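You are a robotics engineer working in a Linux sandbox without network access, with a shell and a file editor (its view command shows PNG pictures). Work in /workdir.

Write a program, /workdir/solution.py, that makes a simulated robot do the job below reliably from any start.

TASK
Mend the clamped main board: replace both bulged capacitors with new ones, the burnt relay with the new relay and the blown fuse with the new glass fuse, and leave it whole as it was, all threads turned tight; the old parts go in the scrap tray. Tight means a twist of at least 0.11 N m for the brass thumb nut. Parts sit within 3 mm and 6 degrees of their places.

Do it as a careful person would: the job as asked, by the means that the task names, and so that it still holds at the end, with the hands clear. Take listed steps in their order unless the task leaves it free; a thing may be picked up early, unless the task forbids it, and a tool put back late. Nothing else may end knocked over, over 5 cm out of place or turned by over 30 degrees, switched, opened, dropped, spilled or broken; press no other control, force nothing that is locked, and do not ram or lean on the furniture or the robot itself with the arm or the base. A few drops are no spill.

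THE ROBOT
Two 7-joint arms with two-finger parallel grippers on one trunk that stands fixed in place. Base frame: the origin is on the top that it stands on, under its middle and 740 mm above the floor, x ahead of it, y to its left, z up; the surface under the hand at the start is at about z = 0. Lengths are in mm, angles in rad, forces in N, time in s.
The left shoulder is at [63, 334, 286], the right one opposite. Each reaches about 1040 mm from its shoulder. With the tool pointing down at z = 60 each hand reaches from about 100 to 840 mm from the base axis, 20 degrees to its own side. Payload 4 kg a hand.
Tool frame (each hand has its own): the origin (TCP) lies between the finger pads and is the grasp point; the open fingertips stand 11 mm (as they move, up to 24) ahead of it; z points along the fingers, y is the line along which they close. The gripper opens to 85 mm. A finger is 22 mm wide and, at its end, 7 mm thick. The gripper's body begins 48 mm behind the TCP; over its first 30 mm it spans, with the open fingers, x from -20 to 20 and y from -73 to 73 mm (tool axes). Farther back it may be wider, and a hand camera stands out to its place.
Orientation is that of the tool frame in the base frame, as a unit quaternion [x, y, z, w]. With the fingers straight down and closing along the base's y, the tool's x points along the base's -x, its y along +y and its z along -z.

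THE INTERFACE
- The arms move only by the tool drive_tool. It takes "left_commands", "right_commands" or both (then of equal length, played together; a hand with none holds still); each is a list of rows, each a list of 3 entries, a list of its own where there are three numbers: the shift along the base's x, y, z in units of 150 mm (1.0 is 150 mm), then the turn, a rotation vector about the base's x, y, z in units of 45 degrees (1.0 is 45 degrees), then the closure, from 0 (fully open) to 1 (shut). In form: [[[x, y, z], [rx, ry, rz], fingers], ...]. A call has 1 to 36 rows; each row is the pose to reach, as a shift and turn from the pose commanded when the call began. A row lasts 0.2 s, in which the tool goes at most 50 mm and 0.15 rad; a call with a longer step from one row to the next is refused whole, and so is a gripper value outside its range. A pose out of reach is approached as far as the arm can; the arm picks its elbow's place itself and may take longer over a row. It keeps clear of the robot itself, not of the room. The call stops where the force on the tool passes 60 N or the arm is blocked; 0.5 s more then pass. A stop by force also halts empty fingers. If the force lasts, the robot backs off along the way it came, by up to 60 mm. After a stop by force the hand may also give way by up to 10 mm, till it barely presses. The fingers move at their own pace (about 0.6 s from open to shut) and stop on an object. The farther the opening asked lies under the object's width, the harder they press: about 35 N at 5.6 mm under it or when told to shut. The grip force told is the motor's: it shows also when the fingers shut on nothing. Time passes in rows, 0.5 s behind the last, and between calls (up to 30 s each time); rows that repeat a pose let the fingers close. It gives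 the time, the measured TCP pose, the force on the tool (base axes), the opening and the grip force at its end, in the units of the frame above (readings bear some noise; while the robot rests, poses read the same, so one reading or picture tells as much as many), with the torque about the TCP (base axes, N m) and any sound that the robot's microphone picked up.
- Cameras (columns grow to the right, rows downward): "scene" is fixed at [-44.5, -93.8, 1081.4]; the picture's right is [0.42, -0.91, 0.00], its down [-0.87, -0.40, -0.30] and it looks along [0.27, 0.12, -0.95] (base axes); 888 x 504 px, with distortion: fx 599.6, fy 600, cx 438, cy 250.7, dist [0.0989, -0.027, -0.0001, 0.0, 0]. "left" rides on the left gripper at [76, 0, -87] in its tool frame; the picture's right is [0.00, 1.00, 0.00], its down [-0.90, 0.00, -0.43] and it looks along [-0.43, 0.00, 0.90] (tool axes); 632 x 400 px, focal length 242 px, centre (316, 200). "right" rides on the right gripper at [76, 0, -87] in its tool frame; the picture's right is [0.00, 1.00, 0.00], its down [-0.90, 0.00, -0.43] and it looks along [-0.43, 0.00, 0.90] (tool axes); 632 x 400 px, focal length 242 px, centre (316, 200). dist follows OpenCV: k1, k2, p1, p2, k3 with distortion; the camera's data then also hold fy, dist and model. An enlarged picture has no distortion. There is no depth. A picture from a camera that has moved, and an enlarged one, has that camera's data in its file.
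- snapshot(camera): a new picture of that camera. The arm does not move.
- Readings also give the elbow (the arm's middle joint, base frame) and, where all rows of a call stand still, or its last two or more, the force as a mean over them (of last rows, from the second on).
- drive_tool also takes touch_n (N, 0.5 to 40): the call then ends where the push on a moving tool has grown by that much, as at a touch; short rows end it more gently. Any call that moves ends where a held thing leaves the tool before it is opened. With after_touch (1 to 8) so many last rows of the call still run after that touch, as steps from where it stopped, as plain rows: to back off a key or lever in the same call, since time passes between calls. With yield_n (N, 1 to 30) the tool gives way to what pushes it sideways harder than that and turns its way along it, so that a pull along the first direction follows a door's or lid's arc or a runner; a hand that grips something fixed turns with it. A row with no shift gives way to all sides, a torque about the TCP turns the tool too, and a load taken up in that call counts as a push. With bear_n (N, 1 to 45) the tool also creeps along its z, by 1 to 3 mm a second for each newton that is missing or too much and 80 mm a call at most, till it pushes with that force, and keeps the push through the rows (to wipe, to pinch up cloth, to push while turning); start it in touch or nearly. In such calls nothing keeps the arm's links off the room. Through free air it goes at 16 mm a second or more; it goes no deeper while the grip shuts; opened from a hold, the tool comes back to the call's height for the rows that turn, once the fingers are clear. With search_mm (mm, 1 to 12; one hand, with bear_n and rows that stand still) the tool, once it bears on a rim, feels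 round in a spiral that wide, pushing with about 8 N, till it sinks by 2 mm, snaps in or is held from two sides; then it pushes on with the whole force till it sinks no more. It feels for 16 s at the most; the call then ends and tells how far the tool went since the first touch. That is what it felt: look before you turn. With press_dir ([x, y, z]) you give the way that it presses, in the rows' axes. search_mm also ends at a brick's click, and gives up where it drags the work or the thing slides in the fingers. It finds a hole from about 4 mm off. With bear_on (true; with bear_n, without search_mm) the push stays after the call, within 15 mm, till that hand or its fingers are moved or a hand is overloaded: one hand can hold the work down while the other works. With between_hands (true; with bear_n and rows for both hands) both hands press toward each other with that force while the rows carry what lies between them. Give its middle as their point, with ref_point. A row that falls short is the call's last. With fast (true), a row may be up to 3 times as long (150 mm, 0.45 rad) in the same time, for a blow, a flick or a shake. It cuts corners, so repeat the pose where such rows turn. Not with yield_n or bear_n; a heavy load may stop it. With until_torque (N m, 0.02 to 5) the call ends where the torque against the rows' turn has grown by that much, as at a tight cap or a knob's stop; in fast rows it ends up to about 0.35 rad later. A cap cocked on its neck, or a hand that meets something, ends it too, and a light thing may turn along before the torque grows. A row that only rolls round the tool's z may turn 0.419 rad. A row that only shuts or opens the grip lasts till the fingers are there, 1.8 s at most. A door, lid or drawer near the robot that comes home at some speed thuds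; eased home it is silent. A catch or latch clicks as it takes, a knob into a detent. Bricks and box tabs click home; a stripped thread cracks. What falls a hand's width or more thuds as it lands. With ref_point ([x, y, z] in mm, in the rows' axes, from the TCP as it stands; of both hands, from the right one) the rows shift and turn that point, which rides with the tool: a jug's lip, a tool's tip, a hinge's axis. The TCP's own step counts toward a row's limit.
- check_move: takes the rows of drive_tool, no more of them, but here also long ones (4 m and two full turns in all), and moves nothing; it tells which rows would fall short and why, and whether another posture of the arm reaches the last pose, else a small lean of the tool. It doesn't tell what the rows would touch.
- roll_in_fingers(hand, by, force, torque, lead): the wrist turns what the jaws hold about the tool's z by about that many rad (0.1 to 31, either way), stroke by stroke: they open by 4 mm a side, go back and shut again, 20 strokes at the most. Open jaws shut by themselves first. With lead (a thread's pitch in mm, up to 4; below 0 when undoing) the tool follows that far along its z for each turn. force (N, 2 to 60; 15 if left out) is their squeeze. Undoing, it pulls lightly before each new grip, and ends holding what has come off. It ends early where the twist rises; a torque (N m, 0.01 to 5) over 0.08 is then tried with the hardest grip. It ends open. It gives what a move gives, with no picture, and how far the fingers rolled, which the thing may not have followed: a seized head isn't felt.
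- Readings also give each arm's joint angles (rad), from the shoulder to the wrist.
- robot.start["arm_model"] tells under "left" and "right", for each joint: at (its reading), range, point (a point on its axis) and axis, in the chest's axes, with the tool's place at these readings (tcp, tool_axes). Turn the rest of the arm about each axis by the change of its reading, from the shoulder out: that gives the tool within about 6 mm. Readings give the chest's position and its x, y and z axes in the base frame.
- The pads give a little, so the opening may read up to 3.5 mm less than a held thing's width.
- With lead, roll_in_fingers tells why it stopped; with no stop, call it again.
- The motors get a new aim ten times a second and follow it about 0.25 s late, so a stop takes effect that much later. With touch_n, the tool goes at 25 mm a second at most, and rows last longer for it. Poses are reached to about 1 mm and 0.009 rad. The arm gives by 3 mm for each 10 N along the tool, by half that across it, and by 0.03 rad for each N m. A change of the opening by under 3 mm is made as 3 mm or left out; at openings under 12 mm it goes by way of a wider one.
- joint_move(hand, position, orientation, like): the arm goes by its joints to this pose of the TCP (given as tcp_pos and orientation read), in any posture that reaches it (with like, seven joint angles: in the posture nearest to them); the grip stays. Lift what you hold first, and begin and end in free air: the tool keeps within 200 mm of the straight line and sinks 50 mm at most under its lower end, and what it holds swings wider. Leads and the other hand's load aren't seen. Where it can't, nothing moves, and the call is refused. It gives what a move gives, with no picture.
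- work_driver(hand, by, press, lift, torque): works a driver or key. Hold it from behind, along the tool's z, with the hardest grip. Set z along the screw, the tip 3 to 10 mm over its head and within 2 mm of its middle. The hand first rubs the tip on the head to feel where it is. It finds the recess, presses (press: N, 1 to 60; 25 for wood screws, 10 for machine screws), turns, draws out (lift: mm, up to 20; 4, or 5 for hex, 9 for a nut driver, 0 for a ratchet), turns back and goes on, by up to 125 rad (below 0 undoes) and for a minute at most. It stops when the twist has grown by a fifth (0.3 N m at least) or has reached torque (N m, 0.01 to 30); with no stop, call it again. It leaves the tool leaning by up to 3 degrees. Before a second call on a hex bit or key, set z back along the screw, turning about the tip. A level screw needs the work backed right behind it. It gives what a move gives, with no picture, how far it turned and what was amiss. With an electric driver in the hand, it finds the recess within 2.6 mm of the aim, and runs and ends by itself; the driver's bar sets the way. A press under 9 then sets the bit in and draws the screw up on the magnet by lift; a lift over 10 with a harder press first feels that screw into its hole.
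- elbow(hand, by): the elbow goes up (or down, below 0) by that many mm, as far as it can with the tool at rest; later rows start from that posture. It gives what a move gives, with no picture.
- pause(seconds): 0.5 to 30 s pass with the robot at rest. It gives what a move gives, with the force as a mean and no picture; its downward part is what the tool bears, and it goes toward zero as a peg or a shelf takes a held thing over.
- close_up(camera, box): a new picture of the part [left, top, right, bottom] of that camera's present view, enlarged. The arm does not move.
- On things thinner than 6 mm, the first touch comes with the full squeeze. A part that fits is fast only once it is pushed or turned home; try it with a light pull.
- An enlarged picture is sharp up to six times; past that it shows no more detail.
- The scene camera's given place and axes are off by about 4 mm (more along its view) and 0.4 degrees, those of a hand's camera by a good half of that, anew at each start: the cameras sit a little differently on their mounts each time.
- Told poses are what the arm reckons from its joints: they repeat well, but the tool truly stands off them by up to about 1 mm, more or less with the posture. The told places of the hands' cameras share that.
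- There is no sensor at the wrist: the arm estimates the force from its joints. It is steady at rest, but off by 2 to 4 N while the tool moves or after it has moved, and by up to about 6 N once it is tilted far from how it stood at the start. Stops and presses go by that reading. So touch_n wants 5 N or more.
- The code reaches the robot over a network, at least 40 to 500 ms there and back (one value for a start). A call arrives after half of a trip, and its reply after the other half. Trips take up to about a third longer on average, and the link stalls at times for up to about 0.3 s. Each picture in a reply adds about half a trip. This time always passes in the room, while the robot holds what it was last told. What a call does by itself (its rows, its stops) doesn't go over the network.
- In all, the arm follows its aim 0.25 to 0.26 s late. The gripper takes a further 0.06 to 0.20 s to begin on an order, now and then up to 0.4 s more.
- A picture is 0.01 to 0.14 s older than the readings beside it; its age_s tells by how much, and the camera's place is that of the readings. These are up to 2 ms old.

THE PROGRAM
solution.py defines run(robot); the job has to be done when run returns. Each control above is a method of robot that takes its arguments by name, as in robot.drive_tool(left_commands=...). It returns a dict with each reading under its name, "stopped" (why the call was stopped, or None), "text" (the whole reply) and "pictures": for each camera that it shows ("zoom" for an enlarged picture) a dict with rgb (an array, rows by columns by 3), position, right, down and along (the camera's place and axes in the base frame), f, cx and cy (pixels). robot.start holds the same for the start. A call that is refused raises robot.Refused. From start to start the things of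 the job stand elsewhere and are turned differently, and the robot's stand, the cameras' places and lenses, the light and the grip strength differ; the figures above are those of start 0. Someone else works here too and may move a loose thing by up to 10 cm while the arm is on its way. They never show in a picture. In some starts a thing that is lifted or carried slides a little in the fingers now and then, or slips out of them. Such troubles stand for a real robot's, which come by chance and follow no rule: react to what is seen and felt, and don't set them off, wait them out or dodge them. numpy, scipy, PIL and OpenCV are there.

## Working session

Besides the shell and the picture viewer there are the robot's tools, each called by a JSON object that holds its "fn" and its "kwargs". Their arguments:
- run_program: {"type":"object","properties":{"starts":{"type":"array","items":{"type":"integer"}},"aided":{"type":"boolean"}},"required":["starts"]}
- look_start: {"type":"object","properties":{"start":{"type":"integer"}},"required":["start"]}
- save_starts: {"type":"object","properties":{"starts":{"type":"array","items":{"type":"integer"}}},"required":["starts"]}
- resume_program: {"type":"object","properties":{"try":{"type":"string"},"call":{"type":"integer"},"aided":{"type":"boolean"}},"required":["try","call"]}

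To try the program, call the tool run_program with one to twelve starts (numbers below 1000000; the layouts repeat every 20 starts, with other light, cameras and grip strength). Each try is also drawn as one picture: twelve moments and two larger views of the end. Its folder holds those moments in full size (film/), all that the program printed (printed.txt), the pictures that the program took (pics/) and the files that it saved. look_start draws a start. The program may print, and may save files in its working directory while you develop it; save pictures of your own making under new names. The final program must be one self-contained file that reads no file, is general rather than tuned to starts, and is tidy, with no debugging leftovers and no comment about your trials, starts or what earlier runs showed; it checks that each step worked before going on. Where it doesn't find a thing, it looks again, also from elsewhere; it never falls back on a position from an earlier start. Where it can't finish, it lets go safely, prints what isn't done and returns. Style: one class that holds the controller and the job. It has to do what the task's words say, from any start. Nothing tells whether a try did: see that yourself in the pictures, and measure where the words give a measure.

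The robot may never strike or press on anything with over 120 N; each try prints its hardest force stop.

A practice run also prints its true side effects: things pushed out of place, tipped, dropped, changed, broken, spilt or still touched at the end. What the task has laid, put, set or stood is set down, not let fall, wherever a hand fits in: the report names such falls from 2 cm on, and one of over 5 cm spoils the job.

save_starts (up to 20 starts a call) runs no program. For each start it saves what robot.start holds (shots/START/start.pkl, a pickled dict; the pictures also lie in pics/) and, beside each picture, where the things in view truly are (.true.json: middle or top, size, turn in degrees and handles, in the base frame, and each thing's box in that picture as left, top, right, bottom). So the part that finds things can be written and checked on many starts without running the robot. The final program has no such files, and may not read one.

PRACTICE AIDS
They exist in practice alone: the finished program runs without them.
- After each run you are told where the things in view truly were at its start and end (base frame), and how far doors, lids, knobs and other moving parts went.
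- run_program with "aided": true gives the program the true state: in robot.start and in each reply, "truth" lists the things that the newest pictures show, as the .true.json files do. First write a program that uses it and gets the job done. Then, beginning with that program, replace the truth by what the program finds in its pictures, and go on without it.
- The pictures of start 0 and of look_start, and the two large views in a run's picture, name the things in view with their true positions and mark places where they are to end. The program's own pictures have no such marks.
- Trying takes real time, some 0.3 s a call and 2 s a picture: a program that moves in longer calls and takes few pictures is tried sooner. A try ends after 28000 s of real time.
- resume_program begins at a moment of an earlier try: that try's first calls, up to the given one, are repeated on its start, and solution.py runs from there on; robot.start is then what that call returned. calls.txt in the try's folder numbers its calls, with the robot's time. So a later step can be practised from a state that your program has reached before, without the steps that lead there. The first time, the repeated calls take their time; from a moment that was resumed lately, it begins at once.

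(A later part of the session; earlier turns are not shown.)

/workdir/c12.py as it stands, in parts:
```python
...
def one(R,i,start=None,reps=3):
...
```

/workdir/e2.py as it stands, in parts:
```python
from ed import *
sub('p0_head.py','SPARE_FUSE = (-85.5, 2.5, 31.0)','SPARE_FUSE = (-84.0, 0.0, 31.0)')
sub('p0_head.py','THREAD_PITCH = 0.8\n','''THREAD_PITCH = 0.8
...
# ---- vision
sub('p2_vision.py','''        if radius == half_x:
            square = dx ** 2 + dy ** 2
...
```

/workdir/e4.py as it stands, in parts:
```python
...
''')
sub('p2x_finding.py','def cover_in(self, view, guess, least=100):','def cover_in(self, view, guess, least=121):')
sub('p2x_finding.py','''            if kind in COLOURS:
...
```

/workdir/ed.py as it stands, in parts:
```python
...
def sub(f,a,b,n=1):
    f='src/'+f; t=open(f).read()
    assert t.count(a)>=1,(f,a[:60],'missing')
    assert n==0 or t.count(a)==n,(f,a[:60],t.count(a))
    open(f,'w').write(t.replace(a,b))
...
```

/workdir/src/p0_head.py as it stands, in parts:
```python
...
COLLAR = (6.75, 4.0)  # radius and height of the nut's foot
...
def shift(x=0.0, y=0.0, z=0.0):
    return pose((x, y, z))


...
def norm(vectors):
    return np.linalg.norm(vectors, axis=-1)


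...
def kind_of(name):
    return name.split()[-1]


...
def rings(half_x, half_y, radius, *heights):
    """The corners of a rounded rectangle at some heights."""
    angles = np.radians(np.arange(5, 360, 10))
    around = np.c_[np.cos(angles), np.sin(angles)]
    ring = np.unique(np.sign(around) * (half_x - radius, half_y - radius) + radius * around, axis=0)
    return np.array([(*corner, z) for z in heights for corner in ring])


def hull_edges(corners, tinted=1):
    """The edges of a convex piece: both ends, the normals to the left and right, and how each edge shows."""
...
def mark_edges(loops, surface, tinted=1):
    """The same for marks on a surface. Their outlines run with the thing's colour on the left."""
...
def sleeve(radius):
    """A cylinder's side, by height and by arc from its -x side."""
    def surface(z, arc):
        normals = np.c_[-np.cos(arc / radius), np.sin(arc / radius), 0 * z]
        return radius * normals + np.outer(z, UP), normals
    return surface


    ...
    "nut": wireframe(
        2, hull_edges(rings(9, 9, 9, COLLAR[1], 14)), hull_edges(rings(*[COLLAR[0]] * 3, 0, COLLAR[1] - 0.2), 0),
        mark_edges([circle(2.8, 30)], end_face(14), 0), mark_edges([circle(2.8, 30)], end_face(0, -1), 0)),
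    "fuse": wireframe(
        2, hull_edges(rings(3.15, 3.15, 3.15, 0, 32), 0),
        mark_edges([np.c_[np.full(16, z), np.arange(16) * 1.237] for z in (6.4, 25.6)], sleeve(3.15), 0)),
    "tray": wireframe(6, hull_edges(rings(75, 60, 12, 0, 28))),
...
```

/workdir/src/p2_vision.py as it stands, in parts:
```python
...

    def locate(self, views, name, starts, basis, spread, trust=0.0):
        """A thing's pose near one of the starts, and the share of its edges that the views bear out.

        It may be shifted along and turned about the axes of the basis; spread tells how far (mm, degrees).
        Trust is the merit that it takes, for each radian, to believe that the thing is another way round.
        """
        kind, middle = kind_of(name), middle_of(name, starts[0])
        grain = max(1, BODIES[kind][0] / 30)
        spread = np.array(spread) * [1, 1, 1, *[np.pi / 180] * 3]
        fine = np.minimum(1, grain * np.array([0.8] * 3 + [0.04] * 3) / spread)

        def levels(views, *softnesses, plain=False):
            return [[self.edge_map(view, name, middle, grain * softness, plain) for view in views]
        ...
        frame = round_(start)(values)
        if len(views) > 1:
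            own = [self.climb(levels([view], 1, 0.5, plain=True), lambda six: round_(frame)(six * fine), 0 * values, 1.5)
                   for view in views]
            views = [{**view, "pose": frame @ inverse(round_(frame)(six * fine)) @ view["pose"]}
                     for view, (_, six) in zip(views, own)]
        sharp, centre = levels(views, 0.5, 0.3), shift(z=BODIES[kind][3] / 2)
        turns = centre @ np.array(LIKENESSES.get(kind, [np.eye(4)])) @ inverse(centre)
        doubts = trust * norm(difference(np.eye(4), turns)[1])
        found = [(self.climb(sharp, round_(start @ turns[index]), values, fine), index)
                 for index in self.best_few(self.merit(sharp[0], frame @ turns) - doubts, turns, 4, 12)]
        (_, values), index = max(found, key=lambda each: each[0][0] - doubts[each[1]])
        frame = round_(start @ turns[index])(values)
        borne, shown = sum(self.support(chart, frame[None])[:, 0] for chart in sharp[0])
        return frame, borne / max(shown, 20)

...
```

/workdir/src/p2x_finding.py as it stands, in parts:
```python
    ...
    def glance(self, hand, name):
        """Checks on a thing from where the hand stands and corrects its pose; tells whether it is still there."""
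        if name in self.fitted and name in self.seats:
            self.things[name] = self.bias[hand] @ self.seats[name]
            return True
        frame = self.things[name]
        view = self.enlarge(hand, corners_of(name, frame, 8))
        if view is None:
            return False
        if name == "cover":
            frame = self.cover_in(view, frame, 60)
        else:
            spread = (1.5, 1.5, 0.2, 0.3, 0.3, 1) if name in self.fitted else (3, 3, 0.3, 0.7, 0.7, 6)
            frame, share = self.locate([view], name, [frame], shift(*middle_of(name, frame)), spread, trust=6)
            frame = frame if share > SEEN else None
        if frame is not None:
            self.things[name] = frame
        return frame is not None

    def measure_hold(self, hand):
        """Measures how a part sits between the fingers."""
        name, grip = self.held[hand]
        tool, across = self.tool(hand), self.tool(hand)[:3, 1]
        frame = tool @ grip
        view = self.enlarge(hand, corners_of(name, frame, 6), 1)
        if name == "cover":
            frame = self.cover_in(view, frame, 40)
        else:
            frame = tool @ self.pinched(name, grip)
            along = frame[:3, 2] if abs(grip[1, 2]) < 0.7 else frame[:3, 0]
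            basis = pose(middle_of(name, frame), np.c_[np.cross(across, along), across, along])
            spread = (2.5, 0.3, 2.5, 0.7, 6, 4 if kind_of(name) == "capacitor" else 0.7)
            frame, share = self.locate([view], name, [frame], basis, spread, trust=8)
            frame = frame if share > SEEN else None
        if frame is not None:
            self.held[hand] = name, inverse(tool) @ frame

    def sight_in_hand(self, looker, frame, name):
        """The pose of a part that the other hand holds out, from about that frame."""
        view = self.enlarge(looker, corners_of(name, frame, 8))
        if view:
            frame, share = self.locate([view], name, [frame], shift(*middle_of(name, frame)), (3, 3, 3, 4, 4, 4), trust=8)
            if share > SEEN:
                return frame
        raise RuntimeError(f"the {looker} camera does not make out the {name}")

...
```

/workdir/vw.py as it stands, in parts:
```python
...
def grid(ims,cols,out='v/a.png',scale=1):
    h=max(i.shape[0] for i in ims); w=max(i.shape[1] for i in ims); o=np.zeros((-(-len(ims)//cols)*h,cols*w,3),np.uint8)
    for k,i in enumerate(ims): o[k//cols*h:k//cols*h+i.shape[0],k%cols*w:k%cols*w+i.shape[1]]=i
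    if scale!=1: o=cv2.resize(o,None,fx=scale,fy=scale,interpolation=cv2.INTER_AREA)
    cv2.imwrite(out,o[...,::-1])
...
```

```bash
cd /workdir && cat src/p4_job.py; cat dev.py; cat build.py; cat c12.py
```

```text
    # ---------------------------------------------------------------- getting to know the bench

    def furnish(self, cover):
        """Lays the fixtures and the board's own parts out round the seated cover's frame."""
        self.board = board = shift(*cover[:2, 3]) @ turn("z", np.degrees(np.arctan2(cover[1, 0], cover[0, 0])))
        for name, boxes in FIXTURES.items():
            self.solids[name] = [solid(board, *box[:4], -20, box[4]) for box in boxes]
        self.solids["lamp"] = [solid(board, *LAMP)]
        self.solids["studs"] = [solid(board @ shift(y=y), -5, 5, -5, 5, 0, STUD_TOP, 5) for y in STUDS]
        self.seats = {"cover": board @ shift(z=COVER_TOP - BODIES["cover"][3]),
                      "burnt relay": board @ shift(0, RELAY_SOCKET, BOARD_TOP),
                      "blown fuse": board @ shift(*FUSE_SEAT) @ turn("x", 90) @ shift(z=-BODIES["fuse"][3] / 2)}
        for side, y in zip(("left", "right"), STUDS):
            self.seats[side + " nut"] = board @ shift(0, y, COVER_TOP)
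        for side, y in zip(("left", "middle", "right"), CAPACITOR_SOCKETS):
            self.seats[side + " capacitor"] = board @ shift(0, y, BOARD_TOP)
        self.things.update(self.seats)
        self.fitted.update(self.seats)

    def find_board(self):
        """Finds the board and the leaflet without going near them; returns the views that showed them."""
        views = [self.view_of(camera, picture) for camera, picture in self.robot.start["pictures"].items()]
        for _ in range(4):
            for guess in self.board_guesses(views)[:4]:
                guess = guess @ shift(z=COVER_TOP - BODIES["cover"][3])
                for camera in (RIGHT, "scene", LEFT):
                    cover = self.cover_in(self.enlarge(camera, corners_of("cover", guess, 15)), guess, 50)
                    if cover is not None:
                        self.furnish(guess if self.apart(cover, guess) > 25 else cover)
                        self.place_leaflet(views)
                        return views
            for hand in OTHER:
                self.glide(hand, shift(-60, 0, 25) @ self.aim[hand])
            views = [self.look(camera) for camera in (RIGHT, "scene", LEFT)]
        raise RuntimeError("the board is nowhere to be seen")

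    def study_cover(self, hand):
        """Calibrates a hand's camera on the cover's dots; returns the cover's frame and some wide views."""
        self.work_with(hand)
        cover, sightings, views = self.seats["cover"], [], []
        for heading in (0, 90, -90, 180, 45, -45):
            headings = heading + np.degrees(np.arctan2(cover[1, 0], cover[0, 0])) + np.array([0, 20, -20])
            if len(sightings) < 3 and self.view_from(hand, carry(cover, (0, 0, 48)), 200, headings, (14, 24, 4)):
                view = self.enlarge(hand, corners_of("cover", cover), 1.05)
                dots = self.read_dots(view, cover)
                if dots and len(dots[0]) > 110:
                    sightings.append((view, dots))
                    cover = self.calibrate(hand, sightings, cover)
                    views.append(self.look(hand))
        if len(sightings) < 2:
            raise RuntimeError(f"the {hand} camera gets no good sight of the cover")
        return cover, views

    def find_spare_fuse(self):
        """The new fuse is clipped on that end of the foam which shows less of the foam's colour."""
        self.search("foam")
        ends = [self.things["foam"] @ turn("z", heading) @ shift(*SPARE_FUSE) for heading in (0, 180)]
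        views = [self.look(RIGHT), self.look("scene")]
        pink = [np.max([sample(self.coloured(view["tones"], "foam"),
                               self.project(view, carry(end, lattice([-2, 0, 2], np.arange(-15, 16)))))
                        for view in views], axis=0).mean() for end in ends]
        end = ends[np.argmin(pink)]
        self.things["new fuse"] = end @ turn("x", 90) @ shift(z=-BODIES["fuse"][3] / 2)
        self.fitted.add("new fuse")
        self.solids["spare clips"] = [solid(end, -7, 7, y, y + 8, -11, 4) for y in (-18, 10)]

    def set_up(self):
        views, boards = self.find_board(), {}
        for hand in (LEFT, RIGHT):
            cover, seen = self.study_cover(hand)
            views += seen
            self.furnish(cover)
            boards[hand] = self.board
        self.bias = {hand: board @ inverse(self.board) for hand, board in boards.items()}
        self.place_leaflet(views)
        self.search("tray")
        self.find_spare_fuse()
        for name in NEW_PARTS:
            self.search(name)

    # ---------------------------------------------------------------- the nuts

    def over_stud(self, name, tool, sense):
        """Brings the right hand over a nut's grip, in a posture that allows long strokes; returns grip and stroke."""
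        skip = [name, "studs", "cover"]
        for stroke in (5.2, 4.2, 3.0, 1.8):
            options = []
            for heading in range(0, 360, 40):
                first = tool @ turn("z", heading)
                turns = [first @ turn("z", -sense * np.degrees(stroke) * share) for share in (0.25, 0.5, 0.75, 1)]
                options.append((0.0, [shift(z=30) @ first, first, *turns]))
            if any(self.postures(RIGHT, options, 30, skip)):
                return self.approach(RIGHT, options, 30, skip)[1], stroke
        raise RuntimeError(f"the right hand has no room to turn the {name}")

    def spin(self, angle, follow=True, **options):
        """Turns the right hand anticlockwise, seen from above, and lets it follow the thread."""
        rise = THREAD_PITCH * angle / (2 * np.pi) * follow
        self.play(RIGHT, rise * UP, angle * UP, int(np.ceil(abs(angle) / 0.23)), **options)

    def comes_away(self):
        """Pulls lightly at what the right hand holds, and goes back if that stays fast."""
        aim, height = self.aim[RIGHT], self.height(RIGHT)
        self.drive(RIGHT, shift(z=height + 4.5 - aim[2, 3]) @ aim, pace=3, dwell=1)
        if self.height(RIGHT) - height > 3:
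            return True
        self.drive(RIGHT, shift(z=height - aim[2, 3]) @ aim)
        return False

    def get_round_nut(self, name, sense):
        """Brings the open right fingers round a nut on its stud; returns the stroke that they can make."""
        self.work_with(RIGHT)
        self.set_fingers(RIGHT, 30)
        tool, stroke = self.over_stud(name, self.top_grips(name, self.things[name])[0][1], sense)
        self.drive(RIGHT, tool, pace=5, touch_n=12)
        self.settle(RIGHT, tool)
        return stroke

    def regrip_nut(self, name, stroke):
        self.let_go(RIGHT)
        self.set_fingers(RIGHT, 28)
        self.spin(-stroke, follow=False)
        self.close_on(RIGHT, name, self.things[name])

    def unscrew(self, name):
        stroke = self.get_round_nut(name, 1)
        self.close_on(RIGHT, name, self.things[name])
        for turned in np.arange(stroke, 75, stroke):
            self.spin(stroke)
            if turned > 25 and self.comes_away():
                self.fitted.remove(name)
                return self.move_by(RIGHT, z=8)
            self.regrip_nut(name, stroke)
        raise RuntimeError(f"the {name} does not come off")

    def hold_upright(self, name):
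        """Gets a loose nut into the right hand, top up; one that lies otherwise is stood up on the bench first."""
        for _ in range(5):
            hand = self.get_hold_of(name)
            if hand == RIGHT and self.held[hand][1][2, 2] < -0.98:
                return
            self.lay(hand, self.clear_spots(hand), lambda frame: np.degrees(np.arccos(np.clip(frame[2, 2], -1, 1))) / 5)
            self.astray.add(name)
        raise RuntimeError(f"the {name} will not stand upright")

    def take_nut_off(self, name):
        if name in self.fitted:
            self.unscrew(name)
        self.hold_upright(name)
        self.put_aside(RIGHT, self.seats[name])

    def start_thread(self, name):
        """Sets the held nut on its stud and turns it till the thread holds it; returns the stroke."""
        on_top = shift(z=STUD_TOP - COVER_TOP) @ self.seats[name]
        for offset in OFFSETS[:7]:
            tool, stroke = self.over_stud(name, self.top_grips(name, on_top)[0][1], -1)
            self.measure_hold(RIGHT)
            nut = tool @ self.held[RIGHT][1]
            tool = shift(*on_top[:3, 3] + offset) @ pose(axes=squared(name, nut, UP)[:3, :3]) @ inverse(nut) @ tool
            self.glide(RIGHT, shift(z=2) @ tool)
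            self.settle(RIGHT, shift(z=2) @ tool)
            self.move_by(RIGHT, z=-5.5, pace=1, dwell=1)
            self.spin(-stroke, pivot=self.tool(RIGHT)[:3, :3] @ self.held[RIGHT][1][:3, 3])
            if not self.comes_away():
                return stroke
            self.move_by(RIGHT, z=15)
        raise RuntimeError(f"the {name} does not take the thread")

    def put_nut_on(self, name):
        if name not in self.fitted:
            self.hold_upright(name)
            stroke = self.start_thread(name)
            self.fitted.add(name)
            self.let_go(RIGHT)
            self.set_fingers(RIGHT, 28)
            self.move_by(RIGHT, z=30)
        self.things[name] = shift(z=self.things[name][2, 3] - COVER_TOP) @ self.seats[name]
        self.get_round_nut(name, -1)
        for _ in range(4):
            self.call("roll_in_fingers", hand=RIGHT, by=31, force=30, torque=TIGHT, lead=THREAD_PITCH)
            self.aim[RIGHT] = self.tool(RIGHT)
            if "twist" in self.now["text"]:
                break
        self.things[name] = self.seats[name]
        self.closure[RIGHT] = 1 - 30 / 85
        self.glide(RIGHT, shift(z=HOVER) @ self.aim[RIGHT])

    # ---------------------------------------------------------------- the cover

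    def slide_way(self, grip):
        """Options for the right hand to slide the held cover in over the studs from either end."""
        seated = self.seats["cover"] @ inverse(grip)
        over = shift(z=COVER_LIFT) @ seated
        return [(cost, [shift(*side * COVER_SLIDE * self.board[:3, 1]) @ over, over, seated])
                for cost, side in ((0.0, -1), (3.0, 1))]

    def lift_cover(self):
        """Takes the cover and raises it: just over the studs if it sits on them, else well clear of the board."""
        seated = "cover" in self.fitted
        self.get_hold_of("cover", [RIGHT])
        if not seated and lowest("cover", self.tool(RIGHT) @ self.held[RIGHT][1]) > 25:
            self.glide(RIGHT, shift(z=HOVER) @ self.aim[RIGHT])
        self.measure_hold(RIGHT)
        return seated

    def slide_cover(self, tool):
        self.drive(RIGHT, tool, pace=8, touch_n=12)
        if self.now["stopped"]:
            raise RuntimeError("the cover catches on something")

    def take_cover_off(self):
        if self.lift_cover():
            outside, over, _ = self.slide_way(self.held[RIGHT][1])[0][1]
            self.glide(RIGHT, over)
            self.slide_cover(outside)
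        self.put_aside(RIGHT, self.seats["cover"])

    def put_cover_on(self):
        hand = RIGHT
        self.lift_cover()
        grip = self.held[hand][1]
        outside, over, _ = self.approach(hand, self.slide_way(grip), self.opening(hand) + 12, ["board", "studs"])
        self.measure_hold(hand)
        slid = grip @ inverse(self.held[hand][1])
        self.glide(hand, outside @ slid)
        self.slide_cover(over @ slid)
        for offset in OFFSETS:
            self.measure_hold(hand)
            tool = shift(*offset) @ self.seats["cover"] @ inverse(self.held[hand][1])
            self.glide(hand, shift(z=9) @ tool)
            self.settle(hand, shift(z=9) @ tool)
            self.move_by(hand, z=-10.5, pace=1.5, dwell=1, touch_n=12)
            if self.height(hand) < tool[2, 3] + 1.5:
                self.release(hand, self.opening(hand) + 14)
                self.things["cover"] = self.seats["cover"]
                return self.fitted.add("cover")
            self.glide(hand, shift(z=COVER_LIFT) @ tool)
        raise RuntimeError("the cover does not go over the studs")

    # ---------------------------------------------------------------- the parts

    def press_home(self, hand, tool, travel):
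        """Pushes the held part down its last travel, to where the tool has this pose; tells whether it went in."""
        self.glide(hand, shift(z=travel + 2) @ tool)
        self.settle(hand, shift(z=travel + 2) @ tool)
        self.move_by(hand, z=-5, pace=1, dwell=1)
        touch, snapped = self.height(hand), False
        for push in (5.0, 6.0):
            self.move_by(hand, z=self.height(hand) - push - self.aim[hand][2, 3], pace=0.7, dwell=2)
            snapped |= self.heard("snap")
        if snapped or touch - self.height(hand) > 3:
            self.move_by(hand, z=self.height(hand) - 7 - self.aim[hand][2, 3], pace=1, dwell=2)
            snapped |= self.heard("snap")
        self.move_by(hand, z=self.height(hand) - self.aim[hand][2, 3])
        return snapped

    def plug_in(self, name, socket):
        """Plugs a new capacitor or relay into an empty socket."""
        hand, kind = self.fetch(name), kind_of(name)
        seat, opening = self.bias[hand] @ self.seats[socket], self.grip_width[hand] + 10
        self.work_with(hand)
        for offset in OFFSETS:
            self.approach(hand, self.from_above([(0.0, seat @ inverse(self.held[hand][1]))]), opening, ["board"])
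            self.measure_hold(hand)
            holes = self.find_holes(hand, kind, seat)
            tool = shift(*offset) @ holes @ inverse(self.held[hand][1])
            self.glide(hand, shift(z=HOVER) @ tool)
            if self.press_home(hand, tool, PIN_LENGTH):
                self.fitted.add(name)
                return self.release(hand, opening)
            self.glide(hand, shift(z=HOVER) @ tool)
        raise RuntimeError(f"the {name} does not go into its socket")

    def clip_in(self, name, socket):
        """Presses the new fuse into the empty clips."""
        hand = self.get_hold_of(name, (LEFT, RIGHT))
        seat = self.bias[hand] @ self.seats[socket]
        middle = shift(z=BODIES["fuse"][3] / 2)
        for offset in OFFSETS:
            grip = self.held[hand][1] @ middle
            tools = [(abs(roll - 90) / 7, seat @ middle @ turn("y", flip) @ turn("z", roll) @ inverse(grip))
                     for flip in (0, 180) for roll in range(0, 360, 5)]
            tools = [(np.degrees(np.arcsin(abs(tool[2, 1]))) / 7, tool) for _, tool in tools if tool[2, 2] < -0.5]
            planned = self.approach(hand, self.from_above(tools), 15, ["clips"])[1]
            self.measure_hold(hand)
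            tool = shift(*offset) @ planned @ grip @ inverse(self.held[hand][1] @ middle)
            self.glide(hand, shift(z=HOVER) @ tool)
            if self.press_home(hand, tool, 5):
                self.fitted.add(name)
                return self.release(hand, 15)
            self.glide(hand, shift(z=HOVER) @ tool)
        raise RuntimeError(f"the {name} does not go into its clips")

    # ---------------------------------------------------------------- the job

    def back_off(self):
        """After a trouble: frees the fingers of what is fast, and draws the hands up."""
        for hand in OTHER:
            self.aim[hand] = self.tool(hand)
            if self.held[hand] and self.held[hand][0] in self.fitted:
                self.let_go(hand)
            if not self.held[hand] and self.closure[hand] == 1:
                self.set_fingers(hand, self.grip_width[hand] + 10)
            if self.height(hand) < 130:
                self.move_by(hand, z=HOVER, pace=10)

    def attempt(self, step, *arguments):
        """Does a step of the job; after a trouble it takes the step up again from how things then are."""
        for _ in range(6):
            try:
                return step(*arguments)
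            except (RuntimeError, self.robot.Refused) as error:
                trouble = error
                print(f"Trouble: {trouble}.")
            try:
                self.back_off()
            except (RuntimeError, self.robot.Refused) as error:
                print(f"Trouble: {error}.")
        raise RuntimeError(trouble)

    def mend(self):
        nuts = ("left nut", "right nut")
        self.attempt(self.set_up)
        for nut in nuts:
            self.attempt(self.take_nut_off, nut)
        self.attempt(self.take_cover_off)
        for old, new in zip([*self.attempt(self.find_bulged), "burnt relay", "blown fuse"], (*NEW_PARTS, "new fuse")):
            self.attempt(self.scrap, old)
            self.attempt(self.clip_in if old == "blown fuse" else self.plug_in, new, old)
        self.attempt(self.put_cover_on)
        for nut in nuts:
            self.attempt(self.put_nut_on, nut)
        for hand in OTHER:
            self.attempt(self.rest, hand)

import json, pickle, time, base64, zlib, traceback, sys
class Dev(Mender):
    tag='x'; done=(); calls=0; npic=0
    def __init__(s,robot,state=None):
        s.t0=time.time(); s.logf=open('log.txt','w'); s.results=[]
        if state is None: super().__init__(robot)
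        else:
            s.__dict__.update(state); s.done=list(s.results); s.results=[]
            class R:
                start=state['start']; Refused=robot.Refused
                def __getattr__(_,k): return getattr(robot,k)
            for p in R.start['pictures'].values(): p['rgb']=np.zeros(p['rgb'],np.uint8)
            s.robot=R()
    def log(s,*a):
        with np.printoptions(precision=2,suppress=True,linewidth=250):
            print(f"[{s.calls} t={s.now['t']:.0f} r={time.time()-s.t0:.0f}]",*a,file=s.logf,flush=True)
    def where(s,n=3):
        f=sys._getframe(2); o=[]
        while f:
            c=f.f_code.co_name
            if c not in('call','play','drive','move_by','glide','swing','travel','look','enlarge','keep','attempt','mend','run','<genexpr>','<listcomp>','wrap') and 'solution' in f.f_code.co_filename+'solution' and hasattr(Mender,c): o.append(c)
            f=f.f_back
        return o[:n]
    def call(s,control,**k):
        try: r=super().call(control,**k)
        except s.robot.Refused as e: s.log('REFUSED',control,e); raise
        s.calls+=1
        ex=[l for l in r['text'].split('\n') if l and not l.startswith(('t:','left','right','chest','truth'))]
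        if control not in('snapshot','close_up'):
            h=k.get('hand') or ('left' if 'left_commands' in k else 'right')
            n=len(k.get(h+'_commands',[]))
            s.log('  ',control[:1],h[0],n,'/'.join(s.where(2)),np.array(r[h+'_tcp_pos']),'F',np.array(r[h+'_wrist_force']),'Tz',r[h+'_wrist_torque'][2],'op',r[h+'_opening'],('STOP '+r['stopped'][:150]) if r['stopped'] else '',*[e[:300] for e in ex if not e.startswith('stopped')])
        return r
    def keep(s,view):
        if view is None: return None
        s.npic+=1; n=f"v{s.npic:03d}_{(s.where(1)+['x'])[0]}_{s.tag}".replace(' ','_')
        cv2.imwrite(n+'.png',view['rgb'][...,::-1])
        d={k:v for k,v in view.items() if k in('camera','told','dist','pose','focal','centre')}
        d.update(tool={h:s.tool(h) for h in OTHER},opening={h:s.opening(h) for h in OTHER},joints={h:s.joints(h) for h in OTHER},held=dict(s.held),things=dict(s.things),board=s.board,truth=s.now.get('truth'),seats=s.seats,bias=s.bias)
        pickle.dump(d,open(n+'.pkl','wb')); s.log('pic',n); return view
    def look(s,c): return s.keep(super().look(c))
    def enlarge(s,*a,**k): return s.keep(super().enlarge(*a,**k))
    def save(s):
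        d={k:v for k,v in s.__dict__.items() if k not in('robot','logf','t0','done')}
        d['now']={k:v for k,v in s.now.items() if k!='pictures'}
        d['start']={**s.robot.start,'pictures':{c:{**p,'rgb':p['rgb'].shape} for c,p in s.robot.start['pictures'].items()}}
        pickle.dump(d,open(f'state_{s.calls}.pkl','wb'))
    def attempt(s,step,*a):
        if len(s.results)<len(s.done): s.results.append(s.done[len(s.results)]); return s.results[-1]
        s.save(); s.tag=str(a[0]) if a else step.__name__; s.log('STEP',step.__name__,*a)
        if step.__name__ in STOP: raise SystemExit
        def wrap(*a):
            try: return step(*a)
            except Exception as e: s.log('TROUBLE',repr(e),'/'.join(f.name for f in traceback.extract_tb(e.__traceback__)[1:])); raise
        r=super().attempt(wrap,*a); s.results.append(r); return r
    def back_off(s): super().back_off(); s.save()
    def search(s,n):
        super().search(n); F=s.things[n]; s.log('FOUND',n,middle_of(n,F),'z',F[:3,2],'x',F[:3,0])
    def best_pose(s,v,k,m): r=super().best_pose(v,k,m); s.log('best',k,len(v),m,round(r[1],2)); return r
    def locate(s,v,n,*a,**k): r=super().locate(v,n,*a,**k); s.share=round(float(r[1]),2); return r
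    share=0
    def delta(s,n,a,b): return middle_of(n,b)-middle_of(n,a),np.degrees(difference(a,b)[1])
    def measure_hold(s,h):
        n,g=s.held[h]; super().measure_hold(h); G=s.held[h][1]; s.log('hold',n,'mid',middle_of(n,G),'d',*s.delta(n,g,G),s.share)
    def glance(s,h,n):
        a=s.things[n]; r=super().glance(h,n); s.log('glance',n,r,*s.delta(n,a,s.things[n]),s.share); return r
    def sight_in_hand(s,l,f,n): r=super().sight_in_hand(l,f,n); s.log('sight',n,*s.delta(n,f,r),s.share); return r
    def find_holes(s,h,k,seat): r=super().find_holes(h,k,seat); s.log('holes',r[:3,3],r[:3,3]-seat[:3,3]); return r
STOP=(); STATE=None
def run(robot):
    s=Dev(robot,STATE and pickle.loads(zlib.decompress(base64.b64decode(STATE))))
    try: s.mend()
    except SystemExit: pass
    except Exception: traceback.print_exc(limit=-3); s.save()
    print('calls',s.calls,'t',s.now['t'],'real',round(time.time()-s.t0))
"""build.py [dev.py] [state.pkl] [stop=step] [other dev files]"""
import sys,glob,base64,zlib
t=''.join(open(f).read() for f in sorted(glob.glob('src/p*.py')))
open('job.py','w').write(t)
for f in sys.argv[1:]:
    if f.endswith('.pkl'): t+='\nSTATE=%r\n'%base64.b64encode(zlib.compress(open(f,'rb').read())).decode()
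    elif f.startswith('stop='): t+='\nSTOP=%r\n'%f[5:].split(',')
    else: t+='\n'+open(f).read()
open('solution.py','w').write(t)
from c9 import *
out=[]
class T(Mender):
    def tool(s,h): return s.v['tool'][h]
    def enlarge(s,*a): return s.v
    def locate(s,*a,**k): r=super().locate(*a,**k); s.share=r[1]; return r
def held(v): return [(h,*x) for h,x in v['held'].items() if x]
def one(R,i,start=None,reps=3):
    m=mender(R); m.__class__=T; v=m.v=load(glob.glob(f'{R}/v{i:03d}*.png')[0],m); res=[]; t=time.time(); c=v['camera']; Tl=v['tool'][c]
    for rep in range(reps):
        if 'glance' in v['name']:
            n=v['name'].split('glance_')[1].replace('_',' '); m.things=dict(v['things']); m.fitted={n} if 'fuse' in n else set(); F=m.things[n]; m.glance(c,n); G=m.things[n]
        else:
            h,n,g=held(v)[0]; g=g if start is None else start; F=v['tool'][h]@g
            if h==c: m.held[h]=n,g; m.measure_hold(h); G=Tl@m.held[h][1]
            else: G=m.sight_in_hand(c,F,n)
        w,r=difference(inverse(Tl)@F,inverse(Tl)@G); res.append(np.r_[middle_of(n,inverse(Tl)@G)-middle_of(n,inverse(Tl)@F),np.degrees(r),m.share])
    print(R[-3:],i,v['name'].split('/')[-1][5:11],n[-7:],'%.1f'%((time.time()-t)/reps),np.mean(res,0),'+-',np.ptp(res,axis=0),flush=True)
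    out.append(show(m,v,n,G,220,f'{i} {m.share:.2f}')); return inverse(Tl)@G
if __name__=='__main__':
    R='runs/014_start217'
    g=one(R,109); g2=one(R,110,g); one(R,111,g2); one(R,112,g2); g=one(R,113); one(R,114,g)
    one(R,119); g=one(R,120); g=one(R,121,g); one(R,122,g); one(R,123,g); g=one(R,124); g=one(R,125,g); one(R,127,g)
    one(R,46); one(R,132); one(R,141); one(R,133)
    for i in (24,25,26,27): one('runs/015_start222',i)
    for r in '10':
        for i in (25,28,29,30): one('runs/015_start22'+r,i)
    one('runs/015_start221',31); one('runs/014_start201',43)
    grid(out,8)
```

```bash
cd /workdir && cat c9.py vw.py lg.py ed.py | head -170
```

```text
from vw import *
import time,sys,re
def show(m,v,name,F,crop=300,label=''):
    kind=kind_of(name); c=m.edge_map(v,name,middle_of(kind,F),.3); w,b,cl,sd=m.bits_in_sight(c,F[None]); u=m.project(v,carry(F,c['bits'][b,:3]))
    c=(u.min(0)+u.max(0))/2; r=max(np.ptp(u,axis=0).max()*.6,10); z=crop/2/r; M=np.array([[z,0,crop/2-c[0]*z],[0,z,crop/2-c[1]*z]])
    im=cv2.warpAffine(v['rgb'],M,(crop,crop),flags=cv2.INTER_LINEAR); im=np.clip(im*max(1,100/im.mean()),0,255).astype(np.uint8); u=u*z+M[:,2]
    o=dots(im.copy(),u); return text(cv2.addWeighted(im,.3,o,.7,0),label)
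def groups(R):
    g=[];cur=[]
    for l in open(R+'/log.txt'):
        a=re.search(r'pic (\S+examine\S+)',l)
        if a: cur.append(R+'/'+a[1]+'.png')
        a=re.search(r'best ([a-z ]+) (\d) \[(.*?)\] (\S+)',l)
        if a: g.append((a[1],cur[-int(a[2]):],np.array(a[3].split(),float),float(a[4]))); cur=[]
    return g
if __name__=='__main__':
  out=[]
  for R in sys.argv[3:]:
    m=mender('runs/'+R); n=0
    for k,fs,mid,sh in groups('runs/'+R):
        if kind_of(k) not in sys.argv[1] or n>=int(sys.argv[2]): continue
        n+=1; V=[load(f,m) for f in fs]; t=time.time(); F,sc=m.best_pose(V,k,mid)
        print(R[4:],fs[0].split('/')[-1][:4],k[:5],len(V),'%.1fs'%(time.time()-t),middle_of(k,F),'z',F[:3,2],'x',F[:3,0],'old',sh,'%.2f'%sc,flush=True)
        out+=[show(m,V[-1],k,F,200,'%.2f'%sc)]
  grid(out,9,f'v/{sys.argv[1][:3]}.png')
import pickle,cv2,numpy as np,glob,json,os
from job import *
np.set_printoptions(precision=2,suppress=True,linewidth=200)
def mender(folder):
    class R: start=pickle.load(open('shots/0/start.pkl','rb'))
    m=Mender(R)
    for c in m.cast:
        m.cast[c]=m.colour_cast({'rgb':cv2.imread(f'{folder}/pics/000_{c}.png')[...,::-1]}) if os.path.exists(f'{folder}/pics/000_{c}.png') else m.cast[c]*0
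    return m
def load(n,m=None):
    n=n[:-4] if n.endswith(('.png','.pkl')) else n
    m=m or mender(os.path.dirname(n))
    d=pickle.load(open(n+'.pkl','rb')); d['rgb']=cv2.imread(n+'.png')[...,::-1].copy(); d['name']=n; d['tones']=m.tones_of(d['rgb'])-m.cast[d['camera']]; return d
def plane(v,F,u0,u1,w0,w1,res,step=10,gain=1):
    U,W=np.meshgrid(np.arange(u0,u1,res),np.arange(w0,w1,res)); uv=Mender.project(v,carry(F,np.stack([U,W,0*U],-1))).astype(np.float32)
    im=cv2.remap(v['rgb'],uv[...,0],uv[...,1],1); im=np.clip(im.astype(float)*gain,0,255).astype(np.uint8); o=im.copy()
    for k in range(-(-u0//step)*step,u1,step): c=int((k-u0)/res); cv2.line(o,(c,0),(c,9999),(0,255,255),1); cv2.putText(im,str(k),(c,10),0,.33,(255,255,0))
    for k in range(-(-w0//step)*step,w1,step): c=int((k-w0)/res); cv2.line(o,(0,c),(9999,c),(0,255,255),1); cv2.putText(im,str(k),(0,c),0,.33,(255,255,0))
    return cv2.addWeighted(im,.8,o,.2,0)
def grid(ims,cols,out='v/a.png',scale=1):
    h=max(i.shape[0] for i in ims); w=max(i.shape[1] for i in ims); o=np.zeros((-(-len(ims)//cols)*h,cols*w,3),np.uint8)
    for k,i in enumerate(ims): o[k//cols*h:k//cols*h+i.shape[0],k%cols*w:k%cols*w+i.shape[1]]=i
    if scale!=1: o=cv2.resize(o,None,fx=scale,fy=scale,interpolation=cv2.INTER_AREA)
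    cv2.imwrite(out,o[...,::-1])
def dots(im,px,col=(0,255,0),r=1):
    for u in np.reshape(px,(-1,2)): cv2.circle(im,(int(u[0]*16),int(u[1]*16)),r*16,col,-1,cv2.LINE_AA,4)
    return im
def overlay(m,v,kind,F,crop=None,gain=1):
    im=np.clip(v['rgb']*float(gain),0,255).astype(np.uint8).copy(); P,n,s=m.edges_of(v,kind,F); u=m.project(v,carry(F,P)); dots(im,u)
    dots(im,m.project(v,carry(F,[(0,0,-6)])),(255,0,0),3); dots(im,m.project(v,carry(F,[(-BODIES[kind][0],0,BODIES[kind][3])])),(255,0,255),3)
    if crop:
        c=(u.min(0)+u.max(0))/2; r=max(np.ptp(u,axis=0).max()*.62,10); M=np.array([[crop/2/r,0,crop/2-c[0]*crop/2/r],[0,crop/2/r,crop/2-c[1]*crop/2/r]])
        im=cv2.warpAffine(im,M,(crop,crop),flags=cv2.INTER_LINEAR)
    return im
def calibrated(f):
    m=mender(f)
    for h in OTHER:
        V=[load(x,m) for x in sorted(glob.glob(f+f'/v*cal_{h}.png'))]
        if V: G=V[0]['board']@shift(z=COVER_TOP-47.5); m.found=m.calibrate(h,[(v,m.read_dots(v,G)) for v in V],G)
    return m
def loadc(x,m): v=load(x,m); v['pose']=v['told']@m.mount_error.get(v['camera'],np.eye(4)); return v
def text(im,s): cv2.putText(im,s,(3,12),0,.42,(255,255,0)); return im
def compare(m,v,kind,F,size=150,mid=None):
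    eye,rays,col,cnt=m.patch(v,kind,middle_of(kind,F) if mid is None else mid); r=m.render(kind,F,eye,rays)
    return cv2.resize((np.dstack([r,col,col*0+(1-cnt)*.5])*255).astype(np.uint8),(size,size))
"""lg.py run from to [all] : compact log"""
import sys,re,glob
f=glob.glob('runs/*'+sys.argv[1]+'*/log.txt')[-1] if not sys.argv[1].startswith('runs') else sys.argv[1]+'/log.txt'
a,b=int(sys.argv[2]),int(sys.argv[3]); pat=sys.argv[4] if len(sys.argv)>4 else None
for l in open(f):
    m=re.match(r'\[(\d+) t=(\d+) r=(\d+)\]',l)
    if m and a<=int(m[1])<=b and (pat=='all' or (re.search(pat,l) if pat else (l[m.end():m.end()+3]!='   ' and ' pic ' not in l or 'STOP' in l or 'heard' in l))):
        l=re.sub(r'\s+',' ',l[m.end():]).replace('[ ','[').replace(' ]',']').replace('capacitor','cap')
        l=re.sub(r'STOP stopped in row (\d+) \(\w+ hand\): (.{0,42}).*?(heard.*)?$',r'STOP r\1 \2 \3',l)
        print(m[1],'t'+m[2],l.strip()[:230])
import sys
def sub(f,a,b,n=1):
    f='src/'+f; t=open(f).read()
    assert t.count(a)>=1,(f,a[:60],'missing')
    assert n==0 or t.count(a)==n,(f,a[:60],t.count(a))
    open(f,'w').write(t.replace(a,b))
import re
def method(f,name,new):
    """replace (or delete if new=='') a method of the class"""
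    f='src/'+f; t=open(f).read()
    m=re.search(r'\n(    @staticmethod\n)?    def '+name+r'\(.*?(?=\n\n    (@staticmethod|def |# ---)|\n*\Z)',t,re.S)
    assert m,(f,name)
    open(f,'w').write(t[:m.start()]+('\n'+new.strip('\n') if new else '')+t[m.end()+(0 if new else 1):])
def after(f,name,new):
    f='src/'+f; t=open(f).read()
    m=re.search(r'\n(    @staticmethod\n)?    def '+name+r'\(.*?(?=\n\n    (@staticmethod|def |# ---)|\n*\Z)',t,re.S)
    assert m,(f,name)
    open(f,'w').write(t[:m.end()]+'\n\n'+new.strip('\n')+t[m.end():])
```

```bash
cd /workdir && cat > e1.py <<'E'
from ed import *
sub('p0_head.py','rings(9, 9, 9, COLLAR[1], 14)','rings(9.25, 9.25, 9.25, COLLAR[1], 14)')
sub('p2x_finding.py','''            spread = (2.5, 0.3, 2.5, 0.7, 6, 4 if kind_of(name) == "capacitor" else 0.7)
            frame, share = self.locate([view], name, [frame], basis, spread, trust=8)
''','''            spread = (2.5, 0.3, 2.5, 0.7, 6, 4 if kind_of(name) == "capacitor" else 0.7)
            slides = (0, -6, 6) if kind_of(name) == "fuse" else (0,)
            frame, share = self.locate([view], name, [frame @ shift(z=slide) for slide in slides], basis, spread, True)
''')
sub('p2x_finding.py','(3, 3, 3, 4, 4, 4), trust=8)','(3, 3, 3, 4, 4, 4), True)')
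sub('p2x_finding.py','spread, trust=6)','spread, True)')
sub('p2_vision.py','basis, spread, trust=0.0):','basis, spread, known=False):')
sub('p2_vision.py','Trust is the merit that it takes, for each radian, to believe that the thing is another way round.','If its pose is known, it takes clear signs to believe that the thing is another way round.')
sub('p2_vision.py','doubts = trust * norm(','doubts = known * (3 if kind == "relay" else 8) * norm(')
E
python3 e1.py && python3 build.py && cat > c13.py <<'E'
from c12 import *
R='runs/014_start217'
one(R,132); one(R,141); one(R,133)
for i in (24,25,26,27): one('runs/015_start222',i)
for r in '10':
    for i in (25,28,29,30): one('runs/015_start22'+r,i)
one('runs/015_start221',31); one('runs/014_start201',43)
grid(out,6)
E
OMP_NUM_THREADS=1 python3 c13.py
```

```text
217 132 glance w relay 1.0 [ 0.2   0.6  -0.1   0.23 -0.04  0.73  0.4 ] +- [0.03 0.02 0.13 0.01 0.03 0.13 0.  ]
217 141 glance w relay 1.0 [ 0.64  0.45  0.03  0.11 60.    0.03  0.62] +- [  0.09   0.02   0.1    0.5  359.78   0.66   0.  ]
217 133 measur w relay 1.0 [   3.4     0.31   -1.21 -162.42    0.46   76.49    0.61] +- [0.08 0.   0.09 0.18 0.3  0.26 0.  ]
222 24 measur ght nut 0.7 [ 1.03 -0.65 -1.02 -0.2  -1.1   0.03  0.68] +- [0.26 0.03 0.33 0.21 0.74 0.21 0.  ]
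222 25 glance ght nut 0.8 [-0.25  0.15 -0.17  0.07  0.18 -0.13  0.77] +- [0.05 0.06 0.08 0.19 0.09 1.49 0.  ]
222 26 measur ght nut 0.5 [ 0.24  0.17  0.2   0.06 -0.96  0.14  0.7 ] +- [0.11 0.02 0.13 0.33 0.64 0.09 0.  ]
222 27 measur ght nut 0.5 [ 1.19 -0.35  0.64 -0.15 -0.14  0.08  0.61] +- [0.07 0.02 0.1  0.17 0.32 0.09 0.  ]
221 25 measur fuse 0.4 [-5.88  0.66 -3.37 -0.01 -0.97 -0.21  0.53] +- [0.32 0.03 0.49 0.28 2.68 0.2  0.01]
221 28 measur fuse 0.4 [-6.15  0.54 -3.29  0.41  1.2  -0.6   0.43] +- [0.22 0.01 0.29 0.16 0.57 0.09 0.  ]
221 29 glance ew fuse 0.4 [-0.07  1.17  0.02  0.06  0.01 -0.07  0.33] +- [0.02 0.02 0.01 0.03 0.09 0.03 0.  ]
221 30 measur ew fuse 0.4 [-1.1   0.47  1.18  0.18 -0.44 -0.12  0.45] +- [0.36 0.01 0.45 0.18 3.61 0.02 0.01]
220 25 measur fuse 0.5 [-4.99 -0.11 -3.53 -0.17 -0.85  0.24  0.47] +- [0.13 0.03 0.16 0.06 1.12 0.22 0.  ]
220 28 measur fuse 0.4 [-4.96 -0.16 -2.58 -0.05  0.38  0.14  0.51] +- [0.28 0.03 0.38 0.08 0.49 0.14 0.  ]
220 29 glance ew fuse 0.3 [-1.03 -0.61 -0.96  0.19  0.07 -0.2   0.32] +- [0.08 0.15 0.14 0.54 0.07 0.78 0.01]
220 30 measur ew fuse 0.4 [-2.2   0.54 -0.41 -0.   -1.06  0.07  0.44] +- [3.64 0.   5.88 0.13 1.32 0.08 0.01]
221 31 measur ew fuse 0.4 [-4.92  0.36 -3.38  0.79  0.57 -0.79  0.4 ] +- [0.3  0.02 0.44 0.08 2.52 0.13 0.  ]
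201 43 measur eft nut 0.4 [-0.04 -0.18 -3.02 -0.17  0.57 -0.02  0.5 ] +- [0.06 0.04 0.11 0.15 0.37 0.06 0.01]
```

View /workdir/v/a.png

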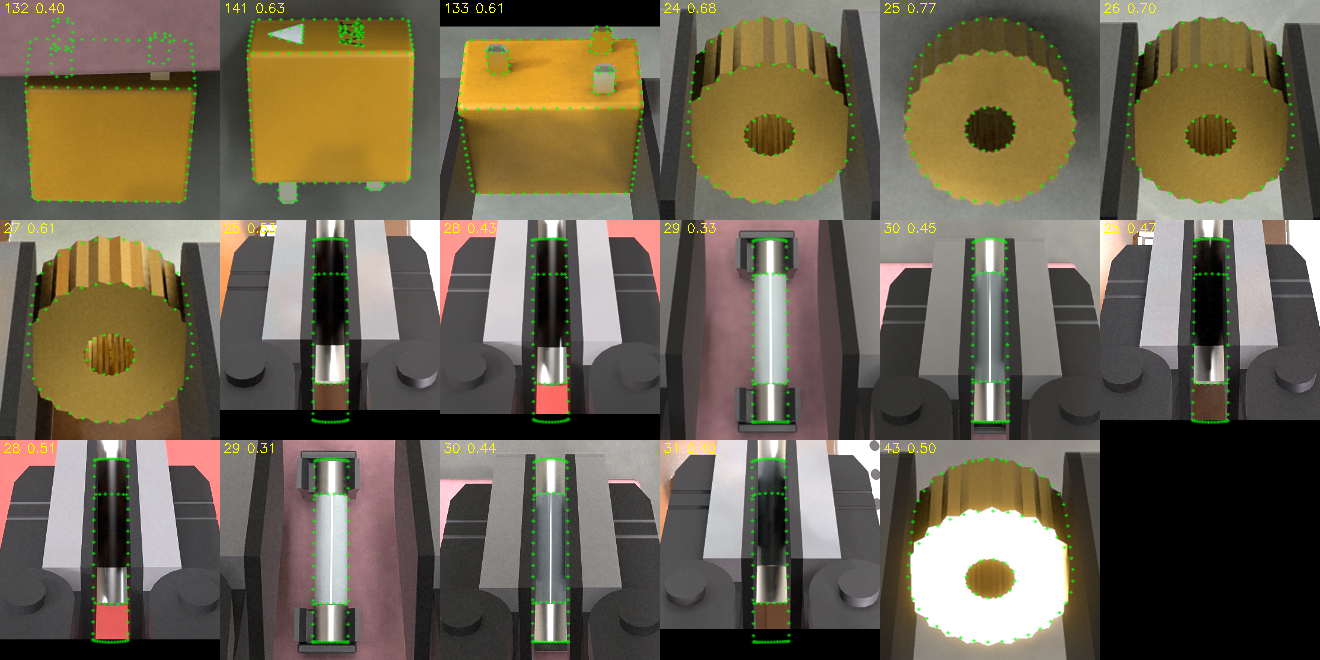

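```bash
cd /workdir && cat > e1.py <<'E'
from ed import *
sub('p0_head.py','''        2, hull_edges(rings(3.15, 3.15, 3.15, 0, 32), 0),
        mark_edges([np.c_[np.full(16, z), np.arange(16) * 1.237] for z in (6.4, 25.6)], sleeve(3.15), 0)),''',
'''        2, hull_edges(rings(3.15, 3.15, 3.15, 0, 32), 0)
        + mark_edges([np.c_[np.full(16, z), np.arange(16) * 1.237] for z in (0, 32, *[6.4, 25.6] * 3)], sleeve(3.15), 0)),''')
E
python3 e1.py && python3 build.py && cat > c13.py <<'E'
from c12 import *
for r in '10':
    for i in (25,28,29,30): one('runs/015_start22'+r,i)
one('runs/015_start221',31)
grid(out,9)
E
OMP_NUM_THREADS=1 python3 c13.py
```

```text
221 25 measur fuse 0.8 [-0.55  0.56  0.34  0.37 -3.27 -0.3   0.49] +- [0.23 0.02 0.32 0.03 1.02 0.12 0.  ]
221 28 measur fuse 0.7 [-0.92  0.38  0.21  0.21 -1.27 -0.16  0.42] +- [0.1  0.02 0.2  0.16 1.39 0.06 0.  ]
221 29 glance ew fuse 0.4 [0.   0.   0.   0.   0.   0.   0.23] +- [0. 0. 0. 0. 0. 0. 0.]
221 30 measur ew fuse 0.4 [-2.33  0.49 -0.69 -0.12  0.78 -0.04  0.31] +- [4.42 0.04 4.93 0.24 2.2  0.26 0.  ]
220 25 measur fuse 0.4 [ 0.2  -0.23  0.34  0.13 -1.06 -0.3   0.47] +- [0.22 0.06 0.32 0.15 0.62 0.2  0.02]
220 28 measur fuse 0.5 [ 0.12 -0.25  1.18 -0.1   1.21  0.23  0.47] +- [0.14 0.03 0.2  0.23 0.94 0.04 0.01]
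220 29 glance ew fuse 0.5 [-0.34  0.04 -0.32 -0.06 -0.01  0.07  0.24] +- [1.01 0.13 0.97 0.18 0.04 0.21 0.04]
220 30 measur ew fuse 0.4 [-3.6   0.55 -2.09  0.06 -1.1  -0.01  0.31] +- [3.86 0.05 5.58 0.44 2.45 0.22 0.02]
221 31 measur ew fuse 0.4 [-0.06  0.27  0.82  0.18 -0.17 -0.17  0.33] +- [0.04 0.02 0.04 0.02 0.13 0.14 0.  ]
```

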